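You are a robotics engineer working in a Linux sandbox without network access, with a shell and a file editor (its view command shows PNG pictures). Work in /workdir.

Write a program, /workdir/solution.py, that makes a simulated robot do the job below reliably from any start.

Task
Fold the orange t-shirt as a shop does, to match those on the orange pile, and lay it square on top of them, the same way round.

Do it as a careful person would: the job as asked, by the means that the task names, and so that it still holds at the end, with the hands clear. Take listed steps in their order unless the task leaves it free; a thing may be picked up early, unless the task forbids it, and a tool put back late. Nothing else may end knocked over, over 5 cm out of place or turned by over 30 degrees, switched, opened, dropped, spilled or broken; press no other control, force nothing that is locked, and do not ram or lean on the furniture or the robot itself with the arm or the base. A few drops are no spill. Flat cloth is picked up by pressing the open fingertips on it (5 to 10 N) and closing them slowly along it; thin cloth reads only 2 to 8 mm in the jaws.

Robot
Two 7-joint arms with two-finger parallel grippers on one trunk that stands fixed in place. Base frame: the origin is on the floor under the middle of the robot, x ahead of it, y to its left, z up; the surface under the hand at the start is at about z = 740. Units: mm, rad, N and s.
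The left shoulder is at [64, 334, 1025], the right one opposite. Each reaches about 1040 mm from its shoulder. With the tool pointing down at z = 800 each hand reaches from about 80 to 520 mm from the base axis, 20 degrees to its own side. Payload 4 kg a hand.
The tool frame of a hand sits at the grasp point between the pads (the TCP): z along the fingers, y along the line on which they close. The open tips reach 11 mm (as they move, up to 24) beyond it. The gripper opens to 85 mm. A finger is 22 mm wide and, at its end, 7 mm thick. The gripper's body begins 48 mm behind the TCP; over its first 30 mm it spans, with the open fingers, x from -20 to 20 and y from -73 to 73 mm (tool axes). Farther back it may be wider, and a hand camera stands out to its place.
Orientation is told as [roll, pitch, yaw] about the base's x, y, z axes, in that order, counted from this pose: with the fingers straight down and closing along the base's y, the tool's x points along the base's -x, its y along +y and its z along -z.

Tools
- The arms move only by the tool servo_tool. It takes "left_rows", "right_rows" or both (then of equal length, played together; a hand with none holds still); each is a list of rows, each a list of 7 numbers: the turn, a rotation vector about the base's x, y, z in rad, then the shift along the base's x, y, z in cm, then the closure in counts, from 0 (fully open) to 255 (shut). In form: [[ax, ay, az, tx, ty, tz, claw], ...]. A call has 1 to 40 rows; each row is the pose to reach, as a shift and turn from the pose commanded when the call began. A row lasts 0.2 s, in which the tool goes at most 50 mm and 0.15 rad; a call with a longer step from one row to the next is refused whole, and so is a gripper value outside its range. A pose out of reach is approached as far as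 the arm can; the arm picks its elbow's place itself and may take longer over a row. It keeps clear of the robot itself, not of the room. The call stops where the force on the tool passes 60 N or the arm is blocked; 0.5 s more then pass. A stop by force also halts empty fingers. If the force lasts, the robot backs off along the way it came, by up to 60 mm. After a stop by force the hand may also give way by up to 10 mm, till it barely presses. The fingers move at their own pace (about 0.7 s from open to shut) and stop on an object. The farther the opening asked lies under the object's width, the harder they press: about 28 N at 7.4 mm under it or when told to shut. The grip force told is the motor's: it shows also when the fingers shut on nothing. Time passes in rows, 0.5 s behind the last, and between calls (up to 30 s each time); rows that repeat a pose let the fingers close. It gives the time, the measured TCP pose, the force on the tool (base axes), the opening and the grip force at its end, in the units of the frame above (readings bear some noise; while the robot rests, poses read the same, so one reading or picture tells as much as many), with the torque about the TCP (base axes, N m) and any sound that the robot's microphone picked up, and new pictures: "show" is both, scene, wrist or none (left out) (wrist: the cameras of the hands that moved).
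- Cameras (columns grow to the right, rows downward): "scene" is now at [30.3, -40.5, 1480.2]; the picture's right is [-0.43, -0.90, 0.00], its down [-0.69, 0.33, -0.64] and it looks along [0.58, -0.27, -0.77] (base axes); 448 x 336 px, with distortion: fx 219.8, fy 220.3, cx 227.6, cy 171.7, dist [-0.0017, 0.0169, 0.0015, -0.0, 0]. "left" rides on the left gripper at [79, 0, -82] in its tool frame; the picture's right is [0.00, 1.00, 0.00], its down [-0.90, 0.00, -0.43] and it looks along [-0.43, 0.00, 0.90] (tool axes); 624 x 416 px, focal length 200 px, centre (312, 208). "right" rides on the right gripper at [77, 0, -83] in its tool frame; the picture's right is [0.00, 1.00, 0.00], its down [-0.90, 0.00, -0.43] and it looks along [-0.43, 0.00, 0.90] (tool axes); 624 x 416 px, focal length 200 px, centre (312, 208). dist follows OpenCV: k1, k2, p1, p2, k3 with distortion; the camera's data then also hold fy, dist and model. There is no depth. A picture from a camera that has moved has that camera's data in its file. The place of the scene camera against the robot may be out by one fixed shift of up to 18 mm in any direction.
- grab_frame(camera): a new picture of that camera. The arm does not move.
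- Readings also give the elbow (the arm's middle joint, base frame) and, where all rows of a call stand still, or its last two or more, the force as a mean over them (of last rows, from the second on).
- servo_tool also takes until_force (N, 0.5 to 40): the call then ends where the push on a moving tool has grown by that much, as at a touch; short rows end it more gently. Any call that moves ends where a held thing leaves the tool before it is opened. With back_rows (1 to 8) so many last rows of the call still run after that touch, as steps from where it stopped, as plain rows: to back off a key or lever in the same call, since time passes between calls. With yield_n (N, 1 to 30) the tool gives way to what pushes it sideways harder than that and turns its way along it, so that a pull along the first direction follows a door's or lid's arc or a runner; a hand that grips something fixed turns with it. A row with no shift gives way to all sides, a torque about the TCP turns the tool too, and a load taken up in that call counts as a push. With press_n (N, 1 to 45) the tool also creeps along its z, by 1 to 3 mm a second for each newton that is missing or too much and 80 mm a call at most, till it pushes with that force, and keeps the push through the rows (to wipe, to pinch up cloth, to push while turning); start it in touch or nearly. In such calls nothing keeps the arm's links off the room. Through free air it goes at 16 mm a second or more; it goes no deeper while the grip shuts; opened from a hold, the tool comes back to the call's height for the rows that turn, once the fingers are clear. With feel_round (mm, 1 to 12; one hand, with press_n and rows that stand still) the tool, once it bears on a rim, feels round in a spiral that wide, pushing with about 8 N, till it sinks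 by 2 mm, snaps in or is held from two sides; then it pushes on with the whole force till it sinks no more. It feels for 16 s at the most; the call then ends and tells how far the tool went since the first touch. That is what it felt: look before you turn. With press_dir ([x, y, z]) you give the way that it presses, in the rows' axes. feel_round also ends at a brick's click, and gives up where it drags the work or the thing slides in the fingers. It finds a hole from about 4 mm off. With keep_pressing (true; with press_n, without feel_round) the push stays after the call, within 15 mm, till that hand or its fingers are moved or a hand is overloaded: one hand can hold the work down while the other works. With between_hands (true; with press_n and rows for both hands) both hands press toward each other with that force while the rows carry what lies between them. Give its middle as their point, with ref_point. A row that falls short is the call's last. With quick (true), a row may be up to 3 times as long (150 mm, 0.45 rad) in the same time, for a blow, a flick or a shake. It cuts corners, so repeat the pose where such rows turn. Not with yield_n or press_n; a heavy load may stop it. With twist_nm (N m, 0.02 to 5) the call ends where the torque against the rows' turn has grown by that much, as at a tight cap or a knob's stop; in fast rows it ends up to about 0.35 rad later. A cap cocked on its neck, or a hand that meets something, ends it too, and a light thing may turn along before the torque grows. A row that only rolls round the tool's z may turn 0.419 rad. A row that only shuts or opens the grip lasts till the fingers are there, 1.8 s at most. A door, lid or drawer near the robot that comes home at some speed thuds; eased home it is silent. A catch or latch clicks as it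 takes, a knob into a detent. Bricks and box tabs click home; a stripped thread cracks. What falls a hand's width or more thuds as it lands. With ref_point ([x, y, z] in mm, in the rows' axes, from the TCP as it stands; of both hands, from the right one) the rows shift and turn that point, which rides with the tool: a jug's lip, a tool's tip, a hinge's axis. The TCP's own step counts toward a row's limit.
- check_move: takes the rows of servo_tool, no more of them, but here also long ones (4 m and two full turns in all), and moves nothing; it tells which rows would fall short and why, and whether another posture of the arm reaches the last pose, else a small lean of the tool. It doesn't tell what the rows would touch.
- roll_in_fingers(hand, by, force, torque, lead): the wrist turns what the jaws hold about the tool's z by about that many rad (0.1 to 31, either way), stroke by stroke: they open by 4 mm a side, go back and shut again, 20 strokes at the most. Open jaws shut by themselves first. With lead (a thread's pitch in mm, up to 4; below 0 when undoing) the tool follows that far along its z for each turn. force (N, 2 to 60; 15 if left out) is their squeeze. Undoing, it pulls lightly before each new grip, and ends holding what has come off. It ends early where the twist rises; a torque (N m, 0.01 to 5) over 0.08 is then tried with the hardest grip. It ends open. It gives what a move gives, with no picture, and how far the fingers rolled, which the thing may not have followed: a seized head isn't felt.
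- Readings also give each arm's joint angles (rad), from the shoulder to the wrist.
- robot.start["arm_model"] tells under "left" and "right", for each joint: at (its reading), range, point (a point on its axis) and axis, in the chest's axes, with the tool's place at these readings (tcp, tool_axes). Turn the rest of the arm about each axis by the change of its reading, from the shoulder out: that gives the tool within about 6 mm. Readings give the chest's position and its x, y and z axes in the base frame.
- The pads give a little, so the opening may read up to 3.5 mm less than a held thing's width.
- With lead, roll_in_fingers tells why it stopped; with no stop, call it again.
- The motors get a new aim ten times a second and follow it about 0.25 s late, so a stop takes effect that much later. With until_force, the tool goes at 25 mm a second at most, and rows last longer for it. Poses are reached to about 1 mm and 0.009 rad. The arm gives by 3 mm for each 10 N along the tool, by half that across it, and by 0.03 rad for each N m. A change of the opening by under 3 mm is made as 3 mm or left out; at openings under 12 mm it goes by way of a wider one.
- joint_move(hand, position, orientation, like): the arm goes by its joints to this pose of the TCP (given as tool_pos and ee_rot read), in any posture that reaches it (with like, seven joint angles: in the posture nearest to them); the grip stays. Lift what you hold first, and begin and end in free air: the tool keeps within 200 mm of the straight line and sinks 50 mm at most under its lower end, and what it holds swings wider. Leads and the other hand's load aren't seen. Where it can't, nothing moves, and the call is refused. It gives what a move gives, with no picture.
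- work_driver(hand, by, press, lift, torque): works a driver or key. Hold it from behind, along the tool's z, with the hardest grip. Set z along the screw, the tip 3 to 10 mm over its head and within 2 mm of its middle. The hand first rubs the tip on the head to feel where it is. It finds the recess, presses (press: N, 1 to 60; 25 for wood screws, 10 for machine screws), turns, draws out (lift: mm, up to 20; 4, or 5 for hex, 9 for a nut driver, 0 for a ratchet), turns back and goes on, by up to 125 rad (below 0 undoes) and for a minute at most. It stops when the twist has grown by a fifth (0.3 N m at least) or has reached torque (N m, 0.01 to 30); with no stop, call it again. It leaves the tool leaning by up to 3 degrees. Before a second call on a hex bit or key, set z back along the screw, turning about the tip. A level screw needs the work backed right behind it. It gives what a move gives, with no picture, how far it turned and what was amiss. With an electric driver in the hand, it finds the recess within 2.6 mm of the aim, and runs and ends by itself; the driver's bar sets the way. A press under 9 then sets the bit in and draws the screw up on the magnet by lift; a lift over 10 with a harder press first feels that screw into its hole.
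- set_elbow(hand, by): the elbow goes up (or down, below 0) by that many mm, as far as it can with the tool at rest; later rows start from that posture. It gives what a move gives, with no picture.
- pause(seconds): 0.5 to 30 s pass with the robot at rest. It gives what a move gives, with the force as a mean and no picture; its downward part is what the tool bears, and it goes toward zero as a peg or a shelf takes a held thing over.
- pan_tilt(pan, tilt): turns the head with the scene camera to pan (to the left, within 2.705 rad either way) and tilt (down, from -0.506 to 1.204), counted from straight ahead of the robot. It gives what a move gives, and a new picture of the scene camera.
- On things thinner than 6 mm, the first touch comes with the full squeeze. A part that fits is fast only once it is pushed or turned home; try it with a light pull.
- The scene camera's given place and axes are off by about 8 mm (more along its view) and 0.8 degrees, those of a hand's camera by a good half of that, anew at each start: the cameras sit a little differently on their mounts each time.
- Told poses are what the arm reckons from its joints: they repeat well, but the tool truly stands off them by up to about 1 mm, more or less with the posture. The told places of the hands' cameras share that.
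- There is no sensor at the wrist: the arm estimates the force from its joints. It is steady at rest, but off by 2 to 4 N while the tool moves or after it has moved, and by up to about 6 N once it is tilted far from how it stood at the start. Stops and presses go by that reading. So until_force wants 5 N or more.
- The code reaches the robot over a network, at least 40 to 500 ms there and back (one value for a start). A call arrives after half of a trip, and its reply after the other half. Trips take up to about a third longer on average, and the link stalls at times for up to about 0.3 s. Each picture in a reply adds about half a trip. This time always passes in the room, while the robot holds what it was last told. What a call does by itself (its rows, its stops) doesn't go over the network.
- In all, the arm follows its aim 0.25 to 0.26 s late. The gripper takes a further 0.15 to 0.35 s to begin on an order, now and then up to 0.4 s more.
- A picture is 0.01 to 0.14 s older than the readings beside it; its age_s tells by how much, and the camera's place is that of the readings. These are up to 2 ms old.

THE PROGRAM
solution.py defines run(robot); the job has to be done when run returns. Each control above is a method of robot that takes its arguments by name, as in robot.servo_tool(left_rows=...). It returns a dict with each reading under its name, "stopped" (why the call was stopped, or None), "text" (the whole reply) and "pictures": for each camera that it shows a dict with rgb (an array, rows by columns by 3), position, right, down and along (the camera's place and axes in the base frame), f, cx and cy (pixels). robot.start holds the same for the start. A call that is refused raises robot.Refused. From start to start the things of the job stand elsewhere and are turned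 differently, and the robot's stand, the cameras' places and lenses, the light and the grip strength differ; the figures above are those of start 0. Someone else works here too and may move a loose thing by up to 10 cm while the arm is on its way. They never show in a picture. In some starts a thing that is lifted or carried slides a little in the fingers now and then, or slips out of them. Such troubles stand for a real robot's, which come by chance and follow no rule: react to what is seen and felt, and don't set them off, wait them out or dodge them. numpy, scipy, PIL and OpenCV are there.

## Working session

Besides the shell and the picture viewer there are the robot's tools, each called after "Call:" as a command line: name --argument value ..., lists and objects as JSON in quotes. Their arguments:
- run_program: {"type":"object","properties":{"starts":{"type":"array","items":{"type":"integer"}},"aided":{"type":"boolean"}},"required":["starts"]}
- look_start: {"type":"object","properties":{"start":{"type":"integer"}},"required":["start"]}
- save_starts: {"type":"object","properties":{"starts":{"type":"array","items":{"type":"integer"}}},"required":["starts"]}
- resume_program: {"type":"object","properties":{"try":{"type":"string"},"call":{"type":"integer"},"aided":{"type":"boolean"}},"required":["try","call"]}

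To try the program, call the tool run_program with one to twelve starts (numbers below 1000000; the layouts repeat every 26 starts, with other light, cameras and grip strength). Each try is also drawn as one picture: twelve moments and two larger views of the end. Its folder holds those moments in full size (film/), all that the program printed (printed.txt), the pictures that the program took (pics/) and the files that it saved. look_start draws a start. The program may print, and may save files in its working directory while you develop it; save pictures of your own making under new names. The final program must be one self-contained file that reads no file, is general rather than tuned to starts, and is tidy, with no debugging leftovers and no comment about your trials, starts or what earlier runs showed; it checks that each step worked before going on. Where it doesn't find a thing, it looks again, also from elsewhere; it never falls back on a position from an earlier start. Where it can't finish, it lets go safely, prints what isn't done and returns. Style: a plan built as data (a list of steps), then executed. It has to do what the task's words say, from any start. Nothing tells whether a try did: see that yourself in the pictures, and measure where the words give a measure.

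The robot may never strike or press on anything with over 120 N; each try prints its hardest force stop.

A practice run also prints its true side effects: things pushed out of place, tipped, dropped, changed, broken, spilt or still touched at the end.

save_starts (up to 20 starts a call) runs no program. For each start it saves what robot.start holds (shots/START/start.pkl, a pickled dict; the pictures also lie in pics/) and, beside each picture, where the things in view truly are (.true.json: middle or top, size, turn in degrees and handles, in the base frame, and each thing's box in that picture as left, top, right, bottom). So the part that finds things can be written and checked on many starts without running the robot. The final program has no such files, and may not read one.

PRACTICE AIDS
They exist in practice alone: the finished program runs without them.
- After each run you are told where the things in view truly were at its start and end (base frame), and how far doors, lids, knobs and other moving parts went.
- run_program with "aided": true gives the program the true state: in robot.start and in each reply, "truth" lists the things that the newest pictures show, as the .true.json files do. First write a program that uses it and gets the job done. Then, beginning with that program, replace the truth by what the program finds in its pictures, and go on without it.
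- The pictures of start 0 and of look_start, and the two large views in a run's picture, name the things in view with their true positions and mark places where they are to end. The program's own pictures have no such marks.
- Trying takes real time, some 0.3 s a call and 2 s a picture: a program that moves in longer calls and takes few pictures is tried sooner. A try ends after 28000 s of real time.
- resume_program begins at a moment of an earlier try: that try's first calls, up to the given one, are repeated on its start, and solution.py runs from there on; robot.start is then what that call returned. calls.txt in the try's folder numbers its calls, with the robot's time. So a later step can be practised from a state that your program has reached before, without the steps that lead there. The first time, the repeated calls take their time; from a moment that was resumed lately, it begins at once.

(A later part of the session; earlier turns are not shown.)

```bash
cd /workdir; cat src/a_head.py src/b_arms.py src/c_moves.py
```

```text
"""Shakes out a crumpled t-shirt, folds it shop style and lays it on the pile of folded ones.

Lengths are in mm and angles in degrees, in the base frame, unless a name says otherwise.
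"""
import itertools
import math
import re
from dataclasses import dataclass, replace
from typing import Callable

import cv2
import numpy as np
from scipy import ndimage, optimize, stats
from scipy.spatial.transform import Rotation

LEFT, RIGHT = HANDS = ('left', 'right')
X, Y = np.eye(2)
UP = np.array([0., 0., 1.])
TABLE_Z = 740.


class Mishap(Exception):
    """A step did not do what it should; the hands let go and the job is taken up again."""


def vec(*values):
    return np.array(values, float)


def norm(v):
    return float(np.linalg.norm(v))


def unit(v):
    return np.asarray(v, float) / max(norm(v), 1e-9)


def perp(v):
    return vec(-v[1], v[0])


def wrap(angle, period=360.):
    return (angle + period / 2) % period - period / 2


def bearing(v):
    return math.degrees(math.atan2(v[1], v[0]))


def toward(angle):
    return vec(math.cos(math.radians(angle)), math.sin(math.radians(angle)))


def above(xy, height):
    """The point that high over the table."""
    return vec(xy[0], xy[1], TABLE_Z + height)


# ---------------------------------------------------------------- arms

SHOULDER = {LEFT: vec(60, 335, 1025), RIGHT: vec(60, -335, 1025)}
SIDE = {LEFT: 1., RIGHT: -1.}
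OTHER = {LEFT: RIGHT, RIGHT: LEFT}
UPPER_ARM, FOREARM, WRIST_TO_TCP = 420., 315., 309.
FINGERS_DOWN = np.diag([-1., 1., -1.])
ROW_SECONDS = 0.2
OPEN, SHUT = 85., 0.
LEANS = np.array([(a, b) for a in range(-120, 121, 8) for b in range(-120, 121, 8) if math.hypot(a, b) <= 120], float)


@dataclass
class Aim:
    """Where the fingertips go. Yaw is the camera's side; lean swings the fingers from straight down."""
    tip: np.ndarray = None
    yaw: float = None
    lean: np.ndarray = None
    firm: bool = False
    gap: float = None


def tip_reach(gap):
    """How far the fingertips stand beyond the TCP at that opening."""
    return min(24., math.sqrt(57.15 ** 2 - (gap / 2 - 4.9) ** 2) - 32.)


def tool_axes(yaw, lean):
    lean = np.radians(np.asarray(lean, float))
    swing = Rotation.from_rotvec(np.stack([lean[..., 1], -lean[..., 0], 0 * lean[..., 0]], -1))
    return swing.as_matrix() @ Rotation.from_euler('z', yaw + 180, degrees=True).as_matrix() @ FINGERS_DOWN


def heading(hand, point):
    return bearing(np.asarray(point)[:2] - SHOULDER[hand][:2])


def nearest_yaw(hand, point, closing):
    """Of the two yaws that close the fingers along a line, the one with the camera away from the shoulder."""
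    ahead = heading(hand, point)
    return ahead + wrap(bearing(closing) + 90 - ahead, 180)


def posture(hand, tip, axes):
    """Elbow-up joint angles (rad) for tool poses, with the wrist's distance and its level part from the shoulder."""
    wrist = tip - (WRIST_TO_TCP + 24) * axes[..., 2] - SHOULDER[hand]
    level = np.maximum(np.hypot(wrist[..., 0], wrist[..., 1]), 1e-6)
    span = np.linalg.norm(wrist, axis=-1)
    d = np.clip(span, 150, UPPER_ARM + FOREARM - 1)
    shoulder = np.arctan2(level, wrist[..., 2]) - np.arccos((UPPER_ARM ** 2 + d * d - FOREARM ** 2) / (2 * UPPER_ARM * d))
    elbow = np.arccos((d * d - UPPER_ARM ** 2 - FOREARM ** 2) / (2 * UPPER_ARM * FOREARM))
    turn = np.arctan2(wrist[..., 1], wrist[..., 0])
    forearm = Rotation.from_euler('ZY', np.stack([turn, shoulder + elbow], -1)).as_matrix()
    m = np.swapaxes(forearm, -1, -2) @ axes
    roll = np.arctan2(m[..., 1, 2], m[..., 0, 2])
    bend = np.arccos(np.clip(m[..., 2, 2], -1, 1))
    spin = np.arctan2(-m[..., 2, 1], m[..., 2, 0])
    s = SIDE[hand]
    return np.stack([-s * turn, shoulder, 0 * turn, elbow, s * roll, bend, s * spin], -1), span, level


def strain(hand, tip, axes):
    """Zero for a pose that the arm takes with ease; about one where it nears a limit or the table, or swings out."""
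    joints, span, level = posture(hand, tip, axes)
    joints = np.degrees(joints)
    body = tip[2] - 75 * axes[..., 2, 2] - 65 * np.abs(axes[..., 2, 1]) - 22 * np.abs(axes[..., 2, 0])
    camera = tip[2] - 105 * axes[..., 2, 2] + 85 * axes[..., 2, 0] - 30 - 35 * np.abs(axes[..., 2, 1])
    outward = SIDE[hand] * (tip[1] - (WRIST_TO_TCP + 24) * axes[..., 1, 2]) - max(SIDE[hand] * tip[1], SHOULDER[LEFT][1])
    over = [(outward - 75) / 50, (span - 700) / 22, (300 - span) / 35, (190 - level) / 70, (joints[..., 5] - 103) / 9,
            (28 - joints[..., 5]) / 14, (np.abs(joints[..., 4]) - 85) / 35, (np.abs(joints[..., 6]) - 140) / 22,
            (TABLE_Z + 14 - np.minimum(body, camera)) / 8]
    return sum(np.maximum(o, 0) ** 2 for o in over)


def skeleton(hand, tip, axes):
    """Points along the upper arm, forearm and hand in the elbow-up posture."""
    joints = posture(hand, tip, axes)[0]
    turn, tilt = -SIDE[hand] * joints[..., 0], joints[..., 1]
    elbow = SHOULDER[hand] + UPPER_ARM * np.stack([np.sin(tilt) * np.cos(turn), np.sin(tilt) * np.sin(turn), np.cos(tilt)], -1)
    wrist = tip - (WRIST_TO_TCP + 24) * axes[..., 2]
    links = [(SHOULDER[hand], elbow), (elbow, wrist), (wrist, tip - 60 * axes[..., 2])]
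    return np.stack([a + share * (b - a) for a, b in links for share in (.25, .5, .75, 1.)], -2)


def crowding(points, others):
    """Zero while two arms' skeletons keep well apart; about one where the robot would soon refuse to go on."""
    apart = np.linalg.norm(points[..., :, None, :] - others[..., None, :, :], axis=-1).min((-1, -2))
    return np.maximum((190 - apart) / 35, 0) ** 2


def least_strain(hand, tip):
    return float(strain(hand, tip, tool_axes(heading(hand, tip), LEANS)).min())


def choose_leans(hand, aims, others):
    """Leans along a path that keep the arm at ease and off the other one, near the wished ones and smooth.

    Returns the aims with those leans and the worst discomfort on the way."""
    options, pains, back = [np.array([aims[0].lean])], [None], []
    total = np.zeros(1)
    for last, aim, other in zip(aims, aims[1:], others[1:]):
        leans = np.array([aim.lean]) if aim.firm else np.vstack([aim.lean, LEANS])
        axes = tool_axes(aim.yaw, leans)
        pain, unwished = strain(hand, aim.tip, axes), np.sum((leans - aim.lean) ** 2, 1) / 40 ** 2
        keep = np.argsort(40 * pain + unwished)[:200]
        leans, pain = leans[keep], pain[keep]
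        pain += crowding(skeleton(hand, aim.tip, axes[keep]), skeleton(OTHER[hand], other.tip, tool_axes(other.yaw, other.lean)))
        change = np.sum((leans[:, None] - options[-1]) ** 2, -1) / (3 * (norm(aim.tip - last.tip) + 30))
        back.append(np.argmin(change + total, 1))
        total = 40 * pain + unwished[keep] + np.min(change + total, 1)
        options.append(leans)
        pains.append(pain)
    pick, chosen, worst = int(np.argmin(total)), [], 0.
    for k in range(len(aims) - 1, 0, -1):
        chosen.append(replace(aims[k], lean=options[k][pick]))
        worst = max(worst, pains[k][pick])
        pick = back[k - 1][pick]
    return [aims[0]] + chosen[::-1], worst


def blend(a, b, share):
    return Aim(a.tip + share * (b.tip - a.tip), a.yaw + share * (b.yaw - a.yaw), a.lean + share * (b.lean - a.lean),
               a.firm and b.firm if share < 1 else b.firm, a.gap + share * (b.gap - a.gap))


def complete(hand, last, aim):
    """Fills in what an Aim leaves open."""
    gap = last.gap if aim.gap is None else aim.gap
    if aim.tip is None:
        return replace(last, gap=gap)
    ahead = heading(hand, aim.tip)
    return Aim(np.array(aim.tip, float), last.yaw if aim.yaw is None else ahead + wrap(aim.yaw - ahead),
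               np.zeros(2) if aim.lean is None else np.array(aim.lean, float), aim.firm, gap)


def route(start, legs):
    """Waypoints for each hand that moves, where each leg ends among them, and the worst discomfort.

    A leg maps hands to an Aim or a list of them, and may give a speed (mm/s) and a least number of rows."""
    hands = [hand for hand in HANDS if any(hand in leg for leg in legs)]
    wished, ends = {hand: [start[hand]] for hand in hands}, []
    for leg in legs:
        lists = {h: leg[h] if isinstance(leg[h], list) else [leg[h]] for h in hands if h in leg}
        for k in range(max([len(aims) for aims in lists.values()], default=1)):
            lasts = {h: wished[h][-1] for h in hands}
            goals = {h: complete(h, lasts[h], lists[h][k] if h in lists else Aim()) for h in hands}
            parts = max(1, math.ceil(max(norm(goals[h].tip - lasts[h].tip) for h in hands) / 100))
            for h in hands:
                wished[h] += [blend(lasts[h], goals[h], (i + 1) / parts) for i in range(parts)]
        ends.append(len(wished[hands[0]]) - 1)
    plans = []
    for order in itertools.permutations(hands):
        paths, worst = {h: wished.get(h, [start[h]] * (ends[-1] + 1)) for h in HANDS}, {}
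        for hand in order + order[:-1]:
            paths[hand], worst[hand] = choose_leans(hand, wished[hand], paths[OTHER[hand]])
        unwished = np.mean([np.sum((aim.lean - wish.lean) ** 2) for h in hands for aim, wish in zip(paths[h], wished[h])])
        plans.append((max(worst.values()), unwished / 40 ** 2, {hand: paths[hand] for hand in hands}))
    worst, _, paths = min(plans, key=lambda plan: 4 * plan[0] + plan[1])
    return paths, ends, worst


class Arms:
    """Turns fingertip paths into servo rows and keeps track of what was commanded."""

    def __init__(self, robot):
        self.robot = robot
        self.reading = robot.start
        self.holding = set()
        self.wall = -math.inf
        self.aim = {}
        for hand in HANDS:
            self.adopt(hand, OPEN if self.gap(hand) > 80 else self.gap(hand))

    def gap(self, hand):
        return self.reading[hand + '_finger_gap']

    def tip(self, hand):
        return self.aim[hand].tip.copy()

    def adopt(self, hand, gap):
        """Takes the measured pose as the commanded one."""
        axes = Rotation.from_euler('xyz', self.reading[hand + '_ee_rot']).as_matrix() @ FINGERS_DOWN
        tip = np.array(self.reading[hand + '_tool_pos']) + tip_reach(gap) * axes[:, 2]
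        lean = unit(axes[:2, 2]) * math.degrees(math.acos(np.clip(-axes[2, 2], -1, 1)))
        yaw = bearing((tool_axes(0, lean).T @ axes)[:2, 0] * vec(1, -1))
        ahead = heading(hand, tip)
        self.aim[hand] = Aim(tip, ahead + wrap(yaw - ahead), lean, True, gap)

    @staticmethod
    def pose(aim):
        axes = tool_axes(aim.yaw, aim.lean)
        return aim.tip - tip_reach(aim.gap) * axes[:, 2], axes

    def miss(self, hand):
        position, axes = self.pose(self.aim[hand])
        reached = Rotation.from_euler('xyz', self.reading[hand + '_ee_rot']).as_matrix() @ FINGERS_DOWN
        return norm(position - self.reading[hand + '_tool_pos']) + 100 * Rotation.from_matrix(axes @ reached.T).magnitude()

    def swing_to(self, hand, aim):
        """Goes to a pose in free air by the joints, ending with the elbow up."""
        position, axes = self.pose(aim)
        self.reading = self.robot.joint_move(
            hand=hand, position=position.tolist(),
            orientation=Rotation.from_matrix(axes @ FINGERS_DOWN).as_euler('xyz').tolist(),
            like=posture(hand, aim.tip, axes)[0].tolist())
        self.adopt(hand, self.aim[hand].gap)

    def settle(self):
        """Brings back an arm that has drifted from its elbow-up posture toward its limits, the other arm or the wall."""
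        for hand, aim in self.aim.items():
            axes = self.pose(aim)[1]
            off = np.abs(posture(hand, aim.tip, axes)[0] - self.reading[hand + '_joint angles'])
            elbow, upright = self.reading[hand + '_elbow'], skeleton(hand, aim.tip, axes)[3]
            sunk = upright[2] - elbow[2]
            if max(off[0], off[4]) > 1.7 and hand not in self.holding and aim.tip[2] > TABLE_Z + 150:
                self.swing_to(hand, aim)
            elif sunk > 15 or elbow[1] < min(self.wall + 190, upright[1] - 25):
                self.reading = self.robot.set_elbow(hand=hand, by=float(max(sunk, 0) + 15))

    def plan(self, legs):
        """The aims of the rows, one for each 0.2 s."""
        paths, ends, _ = route(self.aim, legs)
        hands = list(paths)
        rows = {hand: [] for hand in hands}
        for leg, first, last in zip(legs, [0] + ends, ends):
            speed = leg.get('speed', 420.)
            clock = np.cumsum([0.] + [max(self.seconds(paths[h][i], paths[h][i + 1], speed) for h in hands)
                                      for i in range(first, last)])
            count = max(leg.get('rows', 1), math.ceil(clock[-1] / ROW_SECONDS - 0.01))
            for place in np.interp(np.linspace(0, clock[-1], count + 1)[1:], clock, np.arange(first, last + 1)):
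                i = min(int(place), last - 1)
                for hand in hands:
                    row = blend(paths[hand][i], paths[hand][i + 1], place - i)
                    rows[hand].append(row if leg.get('ramp') else replace(row, gap=paths[hand][last].gap))
        return rows

    def seconds(self, a, b, speed):
        (p, r), (q, s) = self.pose(a), self.pose(replace(b, gap=a.gap))
        turn = max(Rotation.from_matrix(s @ r.T).magnitude(), math.radians(abs(b.yaw - a.yaw)))
        return max(norm(b.tip - a.tip) / speed, norm(q - p) / 600, turn / 1.1, 1e-4)

    def cramped(self, y):
        """Whether the right arm works near the wall with its hand at that y."""
        return max(y, SHOULDER[RIGHT][1]) < self.wall + 360

    def safe_rows(self, rows):
        """How many rows one call may play before the right elbow, which swings out as the wrist moves, could near the wall."""
        if not any(self.cramped(aim.tip[1]) for aim in rows.get(RIGHT, [])):
            return 40
        wrists = np.array([skeleton(RIGHT, aim.tip, self.pose(aim)[1])[7] for aim in [self.aim[RIGHT]] + rows[RIGHT][:40]])
        travel = np.cumsum(np.linalg.norm(np.diff(wrists, axis=0), axis=1))
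        room = self.reading['right_elbow'][1] - self.wall - 110
        return int(np.searchsorted(travel, max(.8 * room, 130.))) or 1

    def move(self, *legs, slack=22., **options):
        """Plays the legs. Raises Mishap where a hand ends short of its place, is stopped or loses the cloth."""
        rows, setbacks = self.plan(legs), 0
        goals = {hand: aims[-1] for hand, aims in rows.items()}
        while True:
            count, size = len(next(iter(rows.values()))), self.safe_rows(rows)
            done = self.play({hand: aims[:size] for hand, aims in rows.items()},
                             {name: value for name, value in options.items() if name != 'show' or count <= size})
            if done == count or self.reading['stopped'] or setbacks > 4:
                break
            rows = {hand: aims[done:] for hand, aims in rows.items()}
            self.settle()
            if done < min(count, size):
                setbacks += 1
                rows = self.plan([{'ramp': True, 'speed': 250, **{hand: aims[::-3][::-1] for hand, aims in rows.items()}}])
        if 'until_force' not in options:
            for hand, goal in goals.items():
                if norm(self.tip(hand) - goal.tip) > slack or abs(self.gap(hand) - goal.gap) > 25:
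                    raise Mishap(self.reading['stopped'] or f'the {hand} hand fell short of its place')
        return self.reading

    def play(self, rows, options):
        """Makes one servo call and returns how many of its rows were played."""
        call = dict(options)
        for hand, aims in rows.items():
            poses = [self.pose(aim) for aim in [self.aim[hand]] + aims]
            call[hand + '_rows'] = [
                [*Rotation.from_matrix(r @ poses[0][1].T).as_rotvec().tolist(), *((p - poses[0][0]) / 10).tolist(),
                 int(np.clip(round(255 * (1 - aim.gap / OPEN)), 0, 255))] for (p, r), aim in zip(poses[1:], aims)]
            if any(norm(q - p) > 49 or Rotation.from_matrix(s @ r.T).magnitude() > 0.147
                   for (p, r), (q, s) in zip(poses, poses[1:])):
                call['quick'] = True
        self.reading = self.robot.servo_tool(**call)
        cut = [int(row) for row in re.findall(r'out of reach[^\n]*?row (\d+)', self.reading['text'])]
        done = min(cut + [len(aims) for aims in rows.values()])
        for hand, aims in rows.items():
            self.aim[hand] = replace(aims[done - 1], firm=True)
            if self.reading['stopped']:
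                self.adopt(hand, SHUT if self.gap(hand) < 12 else self.gap(hand))
            elif cut or self.miss(hand) > 14:
                self.adopt(hand, self.aim[hand].gap)
        lost = [hand for hand in self.holding if self.aim[hand].gap == SHUT and self.gap(hand) < .6]
        if lost:
            self.holding -= set(lost)
            raise Mishap(f'the {lost[0]} hand has no cloth in it')
        return done


# ---------------------------------------------------------------- handling cloth

@dataclass
class Grip:
    """A pinch at `point`: one finger stands there while the other sweeps in from outside.

    `outs` lists the bearings from which it may come, each with what it counts against it."""
    point: np.ndarray
    outs: list
    gap: float
    floor: float = 0.


def contact_options(hand, grip):
    """Aims for a grip, which lean only so that both fingertips stay level, with their costs and skeletons."""
    tip, tilts = above(grip.point, grip.floor - 2.), np.arange(-64., 65., 4.)
    options, costs, points = [], [], []
    for (out, penalty), quarter in itertools.product(grip.outs, (90, -90)):
        yaw = out + quarter
        leans = tilts[:, None] * toward(yaw)
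        axes = tool_axes(yaw, leans)
        options += [(Aim(tip + 11 * abs(math.sin(math.radians(tilt))) * UP, yaw, lean, True), toward(out))
                    for tilt, lean in zip(tilts, leans)]
        costs.append(penalty + 40 * strain(hand, tip + 12 * UP, axes) + (tilts / 40) ** 2
                     + (wrap(yaw - heading(hand, tip)) / 150) ** 2)
        points.append(skeleton(hand, tip, axes))
    costs, points = np.concatenate(costs), np.concatenate(points)
    keep = np.argsort(costs)[:90]
    return [options[k] for k in keep], costs[keep], points[keep]


def contacts(grips):
    """The easiest aim and way out for one grip or two at once, and what they cost."""
    options = {hand: contact_options(hand, grip) for hand, grip in grips.items()}
    if len(options) == 1:
        (hand, (choices, costs, _)), = options.items()
        return {hand: choices[0]}, float(costs[0])
    (lefts, left_costs, left_points), (rights, right_costs, right_points) = options[LEFT], options[RIGHT]
    costs = left_costs[:, None] + right_costs + 20 * crowding(left_points[:, None], right_points[None])
    i, j = np.unravel_index(np.argmin(costs), costs.shape)
    return {LEFT: lefts[i], RIGHT: rights[j]}, float(costs.min())


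def pinch(arms, grips):
    """Presses the open fingertips on the cloth, closes them along it and lifts a little.

    A hand that gets too little cloth tries again farther in."""
    aims = contacts(grips)[0]
    missing = list(grips)
    for deeper, enough in ((0., 1.5), (12., 1.), (26., .6)):
        high, over, near, down, shut, up = {}, {}, {'speed': 200}, {'speed': 45}, {'ramp': True, 'rows': 4}, {'speed': 150}
        for hand in missing:
            (aim, out), gap = aims[hand], min(grips[hand].gap + deeper, OPEN)
            end = aim.tip - np.append(out, 0) * deeper
            start = end + np.append(out, 0) * gap / 2
            high[hand] = replace(aim, tip=start + 190 * UP, firm=False, gap=gap) if not deeper else Aim(gap=gap)
            over[hand] = replace(aim, tip=start + 80 * UP)
            near[hand] = replace(aim, tip=start + 12 * UP)
            down[hand] = replace(aim, tip=start)
            shut[hand] = replace(aim, tip=end, gap=SHUT)
            up[hand] = replace(aim, tip=end + 25 * UP)
        arms.move({'rows': 3, **high}, over, slack=150.)
        arms.settle()
        if any(norm(arms.tip(hand) - aim.tip) > 10 for hand, aim in over.items()):
            arms.move(over)
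        arms.move(near, down, shut, {'rows': 3}, up, slack=35.)
        arms.holding |= {hand for hand in missing if arms.gap(hand) >= enough}
        missing = [hand for hand in missing if hand not in arms.holding]
        if not missing:
            return
    raise Mishap(f'the {missing[0]} hand got no cloth')


def arc(start, end, rise, heights, steps=8):
    """Aims along the half ellipse on which an edge goes over, between two heights."""
    angles = np.linspace(0, math.pi, steps + 1)[1:]
    return [Aim(above(start + share * (end - start), heights[0] + share * (heights[1] - heights[0]) + rise * math.sin(angle)))
            for angle, share in zip(angles, (1 - np.cos(angles)) / 2)]


def release(arms, way):
    """The legs that open the fingers a little and draw them off the cloth's edge along `way`."""
    hands, arms.holding = arms.holding, set()

    def shifted(along, up):
        return {hand: replace(arms.aim[hand], tip=arms.tip(hand) + np.append(way * along, up), gap=None, firm=up < 50)
                for hand in hands}
    return [{'rows': 3, **{hand: Aim(gap=30.) for hand in hands}}, {'speed': 120, **shifted(35, 6)}, shifted(45, 100)]
```

```bash
cd /workdir; cat src/c_sight.py src/d_shapes.py
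```

```text
# ---------------------------------------------------------------- cameras

CAMERAS = ('left', 'right', 'scene')
MOUNT_PLAY = {'left': (5., .008), 'right': (5., .008), 'scene': (14., .015)}
TABLE_TINT = (.82, .84)
PIXEL = 2.5


class View:
    """A picture, white-balanced on the green table and sorted into cloth and table.

    `fixes` holds each camera's measured offset on its mount."""

    def __init__(self, name, picture, fixes):
        self.name, self.picture, self.fixes = name, picture, fixes
        self.rgb = picture['rgb'].astype(np.float32)
        r, g, b = cv2.split(cv2.GaussianBlur(self.rgb, (0, 0), .6) + 1)
        greenish = (g * g > 1.17 * r * b) & (g > .92 * r) & (g > 50)
        if greenish.mean() > .04:
            r, b = (c * share / np.median((c / g)[greenish]) for c, share in zip((r, b), TABLE_TINT))
        self.cloth = ((r > 1.38 * g) & (r > 1.7 * b) & (r > 45)).astype(np.float32)
        self.table = ((g * g > 1.17 * r * b) & (g > 1.02 * r) & (g > 36)).astype(np.float32)

    def place(self, fix=None):
        """The camera's position and its axes (right, down, along) as rows."""
        fix = self.fixes[self.name] if fix is None else fix
        axes = np.array([self.picture[key] for key in ('right', 'down', 'along')])
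        return self.picture['position'] + fix[:3] @ axes, Rotation.from_rotvec(fix[3:]).as_matrix() @ axes

    def lookup(self, points):
        """Column and row for each point of a level plane, and the pixels that fall on a square mm there."""
        (position, axes), p = self.place(), self.picture
        x, y, depth = np.moveaxis(((points - position) @ axes.T).astype(np.float32), -1, 0)
        ahead, depth = depth > 20, np.maximum(depth, 20)
        x, y = np.clip(x / depth, -3, 3), np.clip(y / depth, -3, 3)
        k1, k2, p1, p2, k3 = (float(k) for k in p.get('dist', [0.] * 5))
        r2 = x * x + y * y
        radial = 1 + r2 * (k1 + r2 * (k2 + r2 * k3))
        columns = p['cx'] + p['f'] * (x * radial + 2 * p1 * x * y + p2 * (r2 + 2 * x * x))
        rows = p['cy'] + p.get('fy', p['f']) * (y * radial + p1 * (r2 + 2 * y * y) + 2 * p2 * x * y)
        density = p['f'] ** 2 * max(position[2] - points[0, 0, 2], 0.) / depth ** 3
        return np.where(ahead, columns, -9).astype(np.float32), rows.astype(np.float32), density.astype(np.float32)

    def from_above(self, points, *layers):
        columns, rows, density = self.lookup(points)
        return [density] + [cv2.remap(layer, columns, rows, cv2.INTER_LINEAR) for layer in layers]


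def level_grid(low, high, height, step=PIXEL):
    x, y = np.meshgrid(*(np.arange(a, b, step) for a, b in zip(low, high)), indexing='ij')
    return np.stack([x, y, np.full_like(x, TABLE_Z + height)], -1)


def disc(radius):
    return cv2.getStructuringElement(cv2.MORPH_ELLIPSE, (2 * radius + 1,) * 2)


def grain(view, grid, kind):
    """The fine pattern of the table or the cloth as seen from above, and where there is one."""
    region = cv2.erode(cv2.morphologyEx(kind, cv2.MORPH_CLOSE, disc(2)), disc(2))
    density, grey, seen = view.from_above(grid, np.log(view.rgb.mean(-1) + 5), region)
    seen = ((seen > .99) & (density > .015)).astype(np.float32)
    fine, coarse = (cv2.GaussianBlur(grey * seen, (0, 0), s) / (cv2.GaussianBlur(seen, (0, 0), s) + 1e-4) for s in (1.3, 7))
    return (fine - coarse) * seen, seen


def matches(first, second, size=48, search=12):
    """Pairs of grid places at which two patterns show the same patch."""
    (a, seen_a), (b, seen_b), pairs = first, second, []
    for i in range(search, a.shape[0] - size - search, 30):
        for j in range(search, a.shape[1] - size - search, 30):
            if (seen_a * seen_b)[i:i + size, j:j + size].mean() < .85 if seen_a[i + size // 2, j + size // 2] else True:
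                continue
            fit = cv2.matchTemplate(b[i - search:i + size + search, j - search:j + size + search],
                                    a[i:i + size, j:j + size], cv2.TM_CCOEFF_NORMED)
            k, m = np.unravel_index(np.argmax(fit), fit.shape)
            if fit[k, m] > .55 and 0 < k < 2 * search and 0 < m < 2 * search:
                fine = [(p[2] - p[0]) / (2 * (2 * p[1] - p[0] - p[2]) + 1e-9) for p in (fit[k - 1:k + 2, m], fit[k, m - 1:m + 2])]
                middle = vec(i, j) + (size - 1) / 2
                pairs.append((middle, middle + vec(k, m) - search + fine))
    return np.array(pairs)


def calibrate(views, fixes, low, high, step=3.):
    """Finds how each camera sits on its mount, so that all views of the table's pattern agree."""
    grid = level_grid(low, high, 0., step)
    patterns = [grain(view, grid, view.table) for view in views]
    sightings = []
    for (a, first), (b, second) in itertools.combinations(zip(views, patterns), 2):
        pairs = matches(first, second)
        if len(pairs):
            spots = [np.column_stack([low + step * pairs[:, k], np.full(len(pairs), TABLE_Z)]) for k in (0, 1)]
            sightings.append([(view, (spot - view.place()[0]) @ view.place()[1].T) for view, spot in zip((a, b), spots)])
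    play = np.repeat([MOUNT_PLAY[name] for name in CAMERAS], 3)

    def errors(scaled):
        trial = dict(zip(CAMERAS, (scaled * play).reshape(3, 6)))

        def landing(view, rays):
            position, axes = view.place(trial[view.name])
            rays = rays @ axes
            return position[:2] + rays[:, :2] * (TABLE_Z - position[2]) / rays[:, 2:]
        return np.concatenate([scaled] + [(landing(*a) - landing(*b)).ravel() / 2 for a, b in sightings])
    start = np.concatenate([fixes[name] for name in CAMERAS]) / play
    fixes.update(zip(CAMERAS, (optimize.least_squares(errors, start, loss='soft_l1').x * play).reshape(3, 6)))


class TopView:
    """What several views together show of the table: cloth, bare table, or neither where all are blocked.

    A place counts as cloth only if it looks so at each of `heights`, which leaves out the sides of thick things."""

    def __init__(self, views, low, high, heights=(3.,), ignore=None):
        self.low, self.views = vec(*low), views
        grids = [level_grid(low, high, height) for height in heights]
        self.grid = grids[0]
        cloth, table = np.zeros((2,) + self.grid.shape[:2], np.float32)
        for view in views:
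            weights, sees_cloth, sees_table = np.stack([view.from_above(grid, view.cloth, view.table) for grid in grids], 1)
            weight = np.minimum(weights[0], .4)
            if ignore is not None:
                sees_cloth *= ~self.shadow(view.place()[0], ignore)
            cloth += weight * sees_cloth.min(0)
            table += weight * sees_table.max(0)
        cloth, table = (cv2.GaussianBlur(votes, (0, 0), 1.) for votes in (cloth, table))
        self.cloth = (cloth > 1.3 * table) & (cloth > .002)
        self.table = ~self.cloth & (table > .002)

    def shadow(self, eye, corners):
        """The part of the table that a convex body hides from an eye."""
        drop = np.minimum(corners[:, 2:] - eye[2], -30.)
        spots = eye[:2] + (corners[:, :2] - eye[:2]) * (self.grid[0, 0, 2] - eye[2]) / drop
        mask = np.zeros(self.grid.shape[:2], np.uint8)
        cv2.fillConvexPoly(mask, cv2.convexHull(np.round((spots - self.low) / PIXEL)[:, ::-1].astype(np.int32)), 1)
        return mask > 0

    def seen(self, points):
        """Whether each place was in sight of a camera."""
        return ndimage.map_coordinates(self.cloth | self.table, ((points - self.low) / PIXEL).T, order=0)

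    def table_bounds(self):
        """The near right and the far left corner of as much of the table as is seen."""
        labels, count = ndimage.label(cv2.morphologyEx((self.table | self.cloth).astype(np.uint8), cv2.MORPH_OPEN, disc(6)))
        top = labels == 1 + np.argmax(ndimage.sum(self.table, labels, range(1, count + 1)))
        top &= self.table
        spans = [np.flatnonzero(top.sum(axis) * PIXEL > 120) for axis in (1, 0)]
        return [self.low + PIXEL * vec(spans[0][end], spans[1][end]) for end in (0, -1)]

    def pieces(self, least=6000.):
        """The separate patches of cloth on the table, largest first."""
        solid = cv2.morphologyEx(self.cloth.astype(np.uint8), cv2.MORPH_OPEN, disc(1))
        near_table = cv2.dilate(self.table.astype(np.uint8), disc(3)) > 0
        found = []
        for contour in cv2.findContours(solid, cv2.RETR_EXTERNAL, cv2.CHAIN_APPROX_NONE)[0]:
            cells = contour[:, 0, ::-1]
            clear = near_table[cells[:, 0], cells[:, 1]]
            if cv2.contourArea(contour) * PIXEL ** 2 > least and clear.mean() > .25:
                found.append(Piece(self.low + PIXEL * cells, clear))
        return sorted(found, key=lambda piece: -piece.area)
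# ---------------------------------------------------------------- shapes

@dataclass
class Frame:
    """A shirt's own axes on the table: u runs toward the collar, v across it, `skew` off square where the cloth is sheared."""
    origin: np.ndarray
    angle: float
    skew: float = 0.

    @property
    def axes(self):
        return np.array([toward(self.angle), toward(self.angle + 90 + self.skew)])

    def place(self, uv):
        return self.origin + np.asarray(uv, float) @ self.axes

    def moved(self, uv, turn=0.):
        return Frame(self.place(uv), self.angle + turn, self.skew)

    def local(self, xy):
        return (np.asarray(xy, float)[..., :2] - self.origin) @ np.linalg.inv(self.axes)


@dataclass
class Corner:
    point: np.ndarray
    out: np.ndarray
    turn: float


class Piece:
    """The outline of a patch of cloth, counterclockwise in steps of 5 mm. `clear` marks where bare table borders it."""

    def __init__(self, points, clear):
        signed = cv2.contourArea(points.astype(np.float32), True)
        if signed < 0:
            points, clear = points[::-1], clear[::-1]
        points = ndimage.gaussian_filter1d(points, 1., axis=0, mode='wrap')
        way = np.concatenate([[0.], np.cumsum(np.linalg.norm(np.diff(points, axis=0), axis=1))])
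        picks = np.minimum(np.searchsorted(way, np.arange(0., way[-1], 5.)), len(points) - 1)
        along = np.roll(points, -3, 0) - np.roll(points, 3, 0)
        self.normals = (along[:, ::-1] * vec(1, -1) / np.maximum(np.linalg.norm(along, axis=1), 1e-6)[:, None])[picks]
        self.points, self.clear = points[picks] + self.normals * PIXEL / 2, clear[picks]
        self.area = abs(signed) + way[-1] * PIXEL / 2
        moments = cv2.moments(self.points.astype(np.float32))
        self.centre = vec(moments['m10'], moments['m01']) / moments['m00']

    @property
    def edge(self):
        return self.points[self.clear]

    def corners(self, arm=9, least=40.):
        """Places where the outline turns outward by that many degrees or more."""
        before, after = self.points - np.roll(self.points, arm, 0), np.roll(self.points, -arm, 0) - self.points
        turns = wrap(np.degrees(np.arctan2(after[:, 1], after[:, 0]) - np.arctan2(before[:, 1], before[:, 0])))
        peaks = (turns >= ndimage.maximum_filter1d(turns, 2 * arm + 1, mode='wrap')) & (turns > least)
        return [Corner(self.points[i], unit(unit(before[i]) - unit(after[i])), turns[i]) for i in np.flatnonzero(peaks)]

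    def distance(self, points):
        return np.linalg.norm(self.points - np.asarray(points)[..., None, :], axis=-1).min(-1)

    def corner_at(self, point, arm=9):
        """The outline's nearest place to a point, with the way out of the cloth there."""
        i = int(np.argmin(np.linalg.norm(self.points - point, axis=1)))
        return Corner(self.points[i], unit(np.take(self.normals, range(i - arm, i + arm + 1), 0, mode='wrap').sum(0)), 0.)

    def farthest(self, way):
        return self.corner_at(self.points[np.argmax(self.points @ way)])


def border(pieces, frame, axis, sign, span):
    """Where the straight edge that faces along a frame's axis lies, at both ends of a span along that edge."""
    uv = frame.local(np.vstack([piece.edge[sign * piece.normals[piece.clear] @ frame.axes[axis] > .8] for piece in pieces]))
    uv = uv[(uv[:, 1 - axis] > span[0]) & (uv[:, 1 - axis] < span[1])]
    if len(uv) < 10 or np.ptp(uv[:, 1 - axis]) < .35 * (span[1] - span[0]):
        raise Mishap('an edge of the shirt is not where it should be')
    slope, offset = stats.theilslopes(uv[:, axis], uv[:, 1 - axis], method='joint')[:2]
    return offset + slope * vec(*span)


class Pattern:
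    """A known outline that can be laid over the edges seen."""
    STEP, MARGIN = 2., 160.

    def __init__(self, polygon):
        self.polygon = np.array(polygon, float)
        self.area = cv2.contourArea(self.polygon.astype(np.float32))
        self.middle = (self.polygon.min(0) + self.polygon.max(0)) / 2
        self.low = self.polygon.min(0) - self.MARGIN
        inside = np.zeros(((self.polygon.max(0) + self.MARGIN - self.low) / self.STEP).astype(int), np.uint8)
        cv2.fillPoly(inside, [np.round((self.polygon - self.low) / self.STEP)[:, ::-1].astype(np.int32)], 1)
        self.field = self.STEP * (ndimage.distance_transform_edt(1 - inside) - ndimage.distance_transform_edt(inside))

    def beyond(self, uv, order=1):
        """How far points lie outside the outline; below zero inside."""
        return ndimage.map_coordinates(self.field, np.moveaxis((uv - self.low) / self.STEP, -1, 0), order=order, mode='nearest')

    def agreement(self, uv, blur, strict, order=1):
        beyond = self.beyond(uv, order)
        return np.mean(np.exp(-(beyond / blur) ** 2) - strict * np.clip((beyond - blur) / 30, 0, 2), -1)

    def fit(self, edge, guess, turn, shift, loose=False):
        """The frame, within that turn and shift of a guess, in which most edge points lie on the outline, and their share.

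        `loose` cloth may be sheared, and points outside the outline count against it, since folds only take cloth away."""
        def frame(pose):
            axes = Frame(np.zeros(2), *pose[2:])
            return replace(axes, origin=pose[:2] - axes.place(self.middle))

        def misfit(pose, blur):
            return (frame(pose).skew / 60) ** 2 - self.agreement(frame(pose).local(edge), blur, loose)
        few = edge[::max(1, len(edge) // 110)]
        offsets = np.arange(-shift, shift + 1, max(shift / 9, 10.))
        middles = guess.place(self.middle) + np.stack(np.meshgrid(offsets, offsets), -1).reshape(-1, 2)
        seeds = []
        for angle in guess.angle + np.arange(-turn, turn + 1, 5.):
            tries = []
            for shape in [(angle, -10.), (angle, 0.), (angle, 10.)] if loose else [(angle,)]:
                scores = self.agreement(Frame(np.zeros(2), *shape).local(few - middles[:, None]) + self.middle, 22., loose, 0)
                tries.append((scores.max(), np.append(middles[np.argmax(scores)], shape)))
            seeds.append(max(tries, key=lambda seed: seed[0]))
        peaks = ndimage.maximum_filter1d([score for score, _ in seeds], 5)
        seeds = sorted((seed for seed, peak in zip(seeds, peaks) if seed[0] >= peak), key=lambda seed: -seed[0])
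        results = []
        for _, pose in seeds[:5]:
            steps = np.vstack([np.zeros(len(pose)), np.diag([8., 8., 2., 3.][:len(pose)])])
            for blur in (16., 8.):
                result = optimize.minimize(misfit, pose, (blur,), 'Nelder-Mead',
                                           options={'initial_simplex': pose + steps, 'xatol': .3, 'fatol': 1e-3})
                pose = result.x
            results.append((-result.fun, pose))
        score, pose = max(results, key=lambda result: result[0])
        return frame(pose), float(score)


def mirrored(half):
    return Pattern(half + [(u, -v) for u, v in half[::-1]])


HALF_SHIRT = [(0, 253), (392, 249), (376, 297), (478, 362), (557, 295), (602, 205), (650, 90), (668, 75), (649, 40)]
SHIRT = mirrored(HALF_SHIRT)
FOLDED = mirrored([(-186, 105), (-177, 143), (148, 143), (168, 92), (180, 72), (166, 40)])
SHIRT_LENGTH, NECK_U, PRINT_U, HALF_HEM = 668., 649., 462., 253.
HALF_LENGTH, HALF_WIDTH, PILE_HEIGHT = 186., 143., 39.


def patches(views, frame, low, high, height):
    """Each view's shading (log of red) and cloth mask over a rectangle of a frame."""
    uv = level_grid(low, high, height)
    grid = np.dstack([frame.place(uv[..., :2]), uv[..., 2]])
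    return [view.from_above(grid, np.log(view.rgb[..., 0] + 5), view.cloth)[1:] for view in views]


def shows_print(views, chest, height=3.):
    """Whether a line of print lies across a frame near its origin: short dark strokes, which a crease does not have."""
    for shade, cloth in patches(views, chest, (-110, -150), (110, 150), height):
        shade = ndimage.gaussian_filter(shade, (1.2, .6))
        strokes = np.minimum(*(ndimage.grey_closing(shade, size) - shade for size in ((1, 7), (15, 1))))
        strokes = ndimage.uniform_filter(strokes * (ndimage.minimum_filter(cloth, 7) > .9), (9, 20))
        line = ndimage.maximum_filter1d(strokes, 5, 0)
        if np.min([np.roll(line, shift, 1) for shift in (-22, 0, 22)], 0)[8:-8, 32:-32].max() > .022:
            return True
    return False


def neckline(views, frame, height):
    """How strongly the dark arc of a collar shows at the forward end of a folded shirt."""
    depths = []
    for shade, cloth in patches(views, frame, (50, -45), (150, 45), height):
        if cloth.mean() > .97:
            profile = ndimage.gaussian_filter1d(shade.mean(1), 1.5)
            depths.append((ndimage.grey_closing(profile, 19) - profile).max())
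    return float(np.mean(depths)) if depths else 0.


def find_collar(view, frame, height, step=1.25):
    """Where in a frame the neck of a folded shirt lies, going by the curved seam of its collar, and how clearly it shows."""
    low = vec(20, -170)
    uv = level_grid(low, (230, 170), height, step)
    _, shade, cloth = view.from_above(np.dstack([frame.place(uv[..., :2]), uv[..., 2]]), np.log(view.rgb[..., :2].sum(-1) + 5), view.cloth)
    inner = ndimage.minimum_filter(cloth, 7) > .9
    along, mixed, across = (ndimage.gaussian_filter(shade, 1.6, order) * inner for order in ((2, 0), (1, 1), (0, 2)))
    cap = 3 * np.median(np.abs(along + across)[inner]) if inner.any() else 1.
    necks = level_grid((115, -80), (210, 80), 0., step)[..., :2]
    shapes, scores = list(itertools.product((78., 88.), (72., 80.), (-.1, 0., .1))), 0.
    for angle in np.radians(np.linspace(-75, 75, 31)):
        c, s = math.cos(angle), math.sin(angle)
        ridge = ndimage.maximum_filter(np.clip((along * c * c - 2 * mixed * c * s + across * s * s) / cap, -1, 2), 3)
        seams = np.array([necks + (-10 - depth * c, width * s * (1 - .12 * c) - tilt * depth * c) for depth, width, tilt in shapes])
        scores = scores + ndimage.map_coordinates(ridge, np.moveaxis((seams - low) / step, -1, 0), order=0) / 31
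    best = np.unravel_index(np.argmax(scores), scores.shape)
    return necks[best[1:]], float(scores[best])


def spine(edge, frame, far):
    """The frame from the middle of the hem to the middle of the neck, their distance and how well the collar fits.

    It goes by the near side and by the collar up to v = `far`, since a shirt is seldom laid without some skew."""
    u, v = frame.local(edge).T
    collar, side = edge[(u > 590) & (v > -170) & (v < far)], v[(u > 20) & (u < 200) & (v < -170)]
    if len(collar) < 20 or len(side) < 15:
        raise Mishap('the collar and the hem are not both in sight')
    hem = frame.place((0, np.median(side) + HALF_HEM))
    fitted, score = SHIRT.fit(collar, frame, 5, 45)
    neck = fitted.place((NECK_U, 0))
    return Frame(hem, bearing(neck - hem)), norm(neck - hem), score


def fullness(top, piece, frame, side):
    """The share of one half of the shirt's outline, from hem to collar, that lies where the pattern has it."""
    path = np.array([(0, 60)] + HALF_SHIRT[:-2], float) * (1, side)
    spots = frame.place(np.vstack([np.linspace(a, b, int(norm(b - a) / 15), endpoint=False) for a, b in zip(path, path[1:])]))
    seen = top.seen(spots)
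    return float(np.sum(seen & (piece.distance(spots) < 20)) / max(seen.sum(), .6 * len(spots)))
```

```bash
cd /workdir; cat src/e_site.py src/g_plan.py
```

```text
# ---------------------------------------------------------------- the place of work

ROOM = vec(100, -1400), vec(1300, 1500)
FINGER_HALF, PILE_GIVE = 11., 4.


class Site:
    """The robot at its table: what it has seen there, and how it looks, picks grips and slides the pile."""

    def __init__(self, robot):
        self.robot, self.arms = robot, Arms(robot)
        self.fixes = {name: np.zeros(6) for name in CAMERAS}
        self.low, self.high = ROOM
        self.views = []
        self.middle = 0.
        self.pile = self.home = None
        self.pile_height = PILE_HEIGHT

    def keep(self, reading):
        self.views = [View(name, picture, self.fixes) for name, picture in reading['pictures'].items()]
        return self.views

    def lookout(self, x, y):
        """An aim from which a hand's camera sees the table, clear of the wall beyond its right end."""
        return Aim(above((max(x, 470.) if self.arms.cramped(y) else x, max(y, self.low[1] - 60)), 400), 0., vec(20, 0), gap=OPEN)

    def look(self, *legs, x=540., left=None, right=None):
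        """Plays the legs, then lifts the hands to where their cameras see the work, and keeps the pictures."""
        ys = {LEFT: self.middle + 280 if left is None else left, RIGHT: self.middle - 280 if right is None else right}
        rise = {hand: replace(aim, tip=above(aim.tip, 200), firm=False) for hand, aim in self.arms.aim.items()
                if aim.tip[2] < TABLE_Z + 150 and not any(hand in leg for leg in legs)}
        self.keep(self.arms.move(*legs, *([rise] if rise else []), {hand: self.lookout(x, y) for hand, y in ys.items()},
                                 {'rows': 1}, show='both', slack=200.))
        self.arms.settle()

    def look_at_pile(self, *legs):
        x, y = self.pile.origin
        self.look(*legs, x=max(x - 80, 380.), left=max(y + 420, 100.), right=min(y + 60, max(y - 60, -800.)))

    def cloth(self, heights=(3.,)):
        """The top view of the table without the pile, and the patches of cloth in it, largest first."""
        box = self.pile.place([(a * (HALF_LENGTH + 10), b * (HALF_WIDTH + 14)) for a in (-1, 1) for b in (-1, 1)])
        corners = np.array([above(xy, height) for xy in box for height in (0, PILE_HEIGHT)])
        top = TopView(self.views, self.low - 60, self.high + 60, heights, corners)
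        pieces = top.pieces()
        if not pieces:
            raise Mishap('the shirt is not in sight')
        return top, pieces

    def find_pile(self, near=None):
        """Measures the pile anew round where it is expected; tells whether it was seen."""
        near = near or self.pile
        for piece in TopView(self.views, near.origin - 400, near.origin + 400, (8., self.pile_height - 5)).pieces(50000.):
            if len(piece.edge) > 150 and norm(piece.centre - near.origin) < 190:
                frame, score = FOLDED.fit(piece.edge, Frame(piece.centre, near.angle), 35, 30)
                if score > .4:
                    self.pile = frame
                    return True
        return False

    def on_pile(self, point, margin=0.):
        return bool(np.all(np.abs(self.pile.local(point)) < vec(HALF_LENGTH, HALF_WIDTH) + margin))

    def grip(self, point, out, gap, skew=45.):
        """A pinch that sweeps in from about `out`, by ways on which both fingers stand on the same level."""
        point = np.clip(point, self.low + 12, self.high - 12)
        raised, outs = self.on_pile(point), []

        def level(spot):
            if raised:
                return self.on_pile(spot, -8.)
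            return np.all(spot > self.low + 4) and np.all(spot < self.high - 4) and not self.on_pile(spot, 24.)
        for turn in np.linspace(-skew, skew, 2 * round(skew / 22) + 1):
            way = toward(bearing(out) + turn)
            blocked = not (level(point - 6 * way) and level(point + (gap + 6) * way))
            outs.append((bearing(way), (turn / 50) ** 2 + 200 * blocked))
        return Grip(point, outs, gap, PILE_HEIGHT * raised)

    def corner_grip(self, corner, depth, **options):
        return self.grip(corner.point - depth * corner.out, corner.out, depth + 18, **options)

    def slide_path(self, hand, side, offset, goal, others=None):
        """The cost and the aims of keeping a hand's open fingers along one side of the pile on its way.

        Both tips stay down at the table, to catch the lowest shirt. `others` are the other hand's aims at the same moments."""
        turn, paths = wrap(goal.angle - self.pile.angle), []
        tilts, sways = (grid.ravel() for grid in np.meshgrid(np.arange(-28., 21., 2.), np.arange(-4., 5., 2.)))
        for quarter in (90, -90):
            aims, cost = [], float(quarter > 0)
            for k, share in enumerate(np.linspace(0, 1, 7)):
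                frame = Frame(self.pile.origin + share * (goal.origin - self.pile.origin), self.pile.angle + share * turn)
                yaw, leans = frame.angle - quarter * side, np.column_stack([sways, -side * tilts]) @ frame.axes
                tip, axes = above(frame.place((offset, side * (HALF_WIDTH + FINGER_HALF - PILE_GIVE))), .5), tool_axes(yaw, leans)
                costs = 40 * strain(hand, tip, axes) + ((tilts - 10) / 15) ** 2 + (sways / 3) ** 2
                if share in (0, 1):
                    costs += 40 * strain(hand, tip + np.append(side * 40 * frame.axes[1], 70), axes)
                if others:
                    other = others[k]
                    costs += 10 * crowding(skeleton(hand, tip, axes), skeleton(OTHER[hand], other.tip, tool_axes(other.yaw, other.lean)))
                best = int(np.argmin(costs))
                tilt, sway = np.sin(np.radians([tilts[best], sways[best]]))
                tip += np.append(side * frame.axes[1] * 30 * max(-tilt, 0), FINGER_HALF * abs(tilt) + 46 * abs(sway))
                aims.append(Aim(tip, yaw, leans[best], True, OPEN))
                cost += costs[best] / 4
            twists = [wrap(aim.yaw - heading(hand, aim.tip)) for aim in aims]
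            paths.append((cost + 1000 * (np.abs(np.diff(twists)).max() > 180), aims))
        return min(paths, key=lambda path: path[0])

    def slide_pile(self, goal, sides, offsets):
        """Slides the pile to a frame with the open fingers of one hand behind it, or of both hands at its two sides."""
        arms, choices = self.arms, []
        for offset in offsets:
            costs, paths = {}, {}
            for hand in list(sides) * len(sides):
                costs[hand], paths[hand] = self.slide_path(hand, sides[hand], offset, goal, paths.get(OTHER[hand]))
            choices.append((sum(costs.values()), paths))
        paths = min(choices, key=lambda choice: choice[0])[1]

        def beside(end, frame, off, up):
            return {hand: replace(paths[hand][end], tip=paths[hand][end].tip + np.append(side * off * frame.axes[1], up), firm=up < 100)
                    for hand, side in sides.items()}
        for off in (26, 52):
            arms.move(beside(0, self.pile, off + 4, 220), beside(0, self.pile, off, 85), slack=60.)
            arms.settle()
            arms.move({'speed': 200, **beside(0, self.pile, off, 60)})
            if not arms.move({'speed': 60, **beside(0, self.pile, off, 3)}, until_force=14.)['stopped']:
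                break
        else:
            raise Mishap('the fingers met something beside the pile')
        self.pile, start = goal, self.pile
        arms.move({'speed': 60, **beside(0, start, 0, 0)}, {'speed': 130, **paths}, {'rows': 1}, slack=40.)
        self.look_at_pile({'speed': 120, **beside(-1, goal, 26, 2)}, beside(-1, goal, 30, 150))
        if not self.find_pile():
            raise Mishap('the pile is not where it was slid')

    def side_toward(self, way):
        return 1. if self.pile.axes[1] @ way > 0 else -1.

    def push_pile(self, goal):
        """Pushes the pile sideways with whichever hand does it more easily."""
        side = self.side_toward(self.pile.origin - goal.origin)
        ys = [frame.origin[1] + side * HALF_WIDTH for frame in (self.pile, goal)]
        hand = min(HANDS if min(ys) - 330 > self.low[1] - 60 else [RIGHT], key=lambda h: self.slide_path(h, side, 0., goal)[0])
        other = OTHER[hand]
        y = max(SIDE[other] * y for y in ys) + 430
        if SIDE[other] * self.arms.tip(other)[1] < y:
            self.arms.move({other: self.lookout(420, SIDE[other] * min(y, 800.))}, slack=200.)
        self.slide_pile(goal, {hand: side}, (-25., -5.))

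    def carry_pile(self, goal):
        """Turns and shifts the pile between both hands."""
        side = self.side_toward(Y - X)
        self.slide_pile(goal, {LEFT: side, RIGHT: -side}, (0., 25., 50.))

    def let_go(self):
        """Lays down what is held, over the middle of the work, and lifts the hands clear."""
        arms = self.arms
        try:
            if arms.holding and max(arms.tip(hand)[2] for hand in arms.holding) > TABLE_Z + 110:
                arms.move({hand: Aim(above((560, self.middle + SIDE[hand] * (200 if hand in arms.holding else 420)),
                                           60 if hand in arms.holding else 380), gap=None if hand in arms.holding else OPEN)
                           for hand in HANDS}, slack=300.)
        except (Mishap, self.robot.Refused):
            pass
        arms.holding = set()
        arms.move({'rows': 3, **{hand: Aim(gap=max(arms.aim[hand].gap, 40.)) for hand in HANDS}})
        self.look()


# ---------------------------------------------------------------- the plan

@dataclass
class Step:
    """`fallback` is how many steps to go back where a mishap has also undone the step before."""
    goal: str
    do: Callable
    check: Callable
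    fallback: int = 0


PLAN = [
    Step('find the table, the pile and the shirt', Job.survey, Job.check_survey),
    Step('make room on the table', Job.make_room, Job.check_room),
    Step('lay the shirt out face down', Job.open_out, Job.check_open, 1),
    Step('fold in the far side', Job.fold_far_side, Job.check_far_side, 2),
    Step('fold in the near sleeve', Job.fold_sleeve, Job.check_sleeve, 3),
    Step('fold in the near side', Job.fold_near_side, Job.check_strip, 4),
    Step('fold the collar half over', Job.fold_length, Job.check_packet, 5),
    Step('set the pile in line with the shirt', Job.turn_pile, Job.check_berth, 6),
    Step('draw the shirt onto the pile', Job.stack, Job.check_stack, 7),
    Step('put the pile back', Job.put_pile_back, Job.check_home),
]
MOST_MISHAPS = 12


def succeeds(job, action):
    try:
        action(job)
    except (Mishap, job.robot.Refused) as trouble:
        print(f'setback: {trouble}')
        return False
    return True


def execute(job, index=0):
    """Works through the plan; returns the steps that are left undone."""
    mishaps = in_a_row = 0
    while index < len(PLAN) and mishaps <= MOST_MISHAPS:
        step = PLAN[index]
        if succeeds(job, step.do) and succeeds(job, step.check):
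            index, in_a_row = index + 1, 0
            continue
        mishaps, in_a_row = mishaps + 1, in_a_row + 1
        succeeds(job, Job.let_go)
        if step.fallback and (in_a_row > 2 or not succeeds(job, PLAN[index - 1].check)):
            index -= step.fallback
    return PLAN[index:]


def run(robot):
    job = Job(robot)
    undone = execute(job)
    if undone and job.home and not succeeds(job, Job.put_pile_back):
        succeeds(job, Job.let_go)
    print('not done: ' + '; '.join(step.goal for step in undone) if undone else 'done')
```

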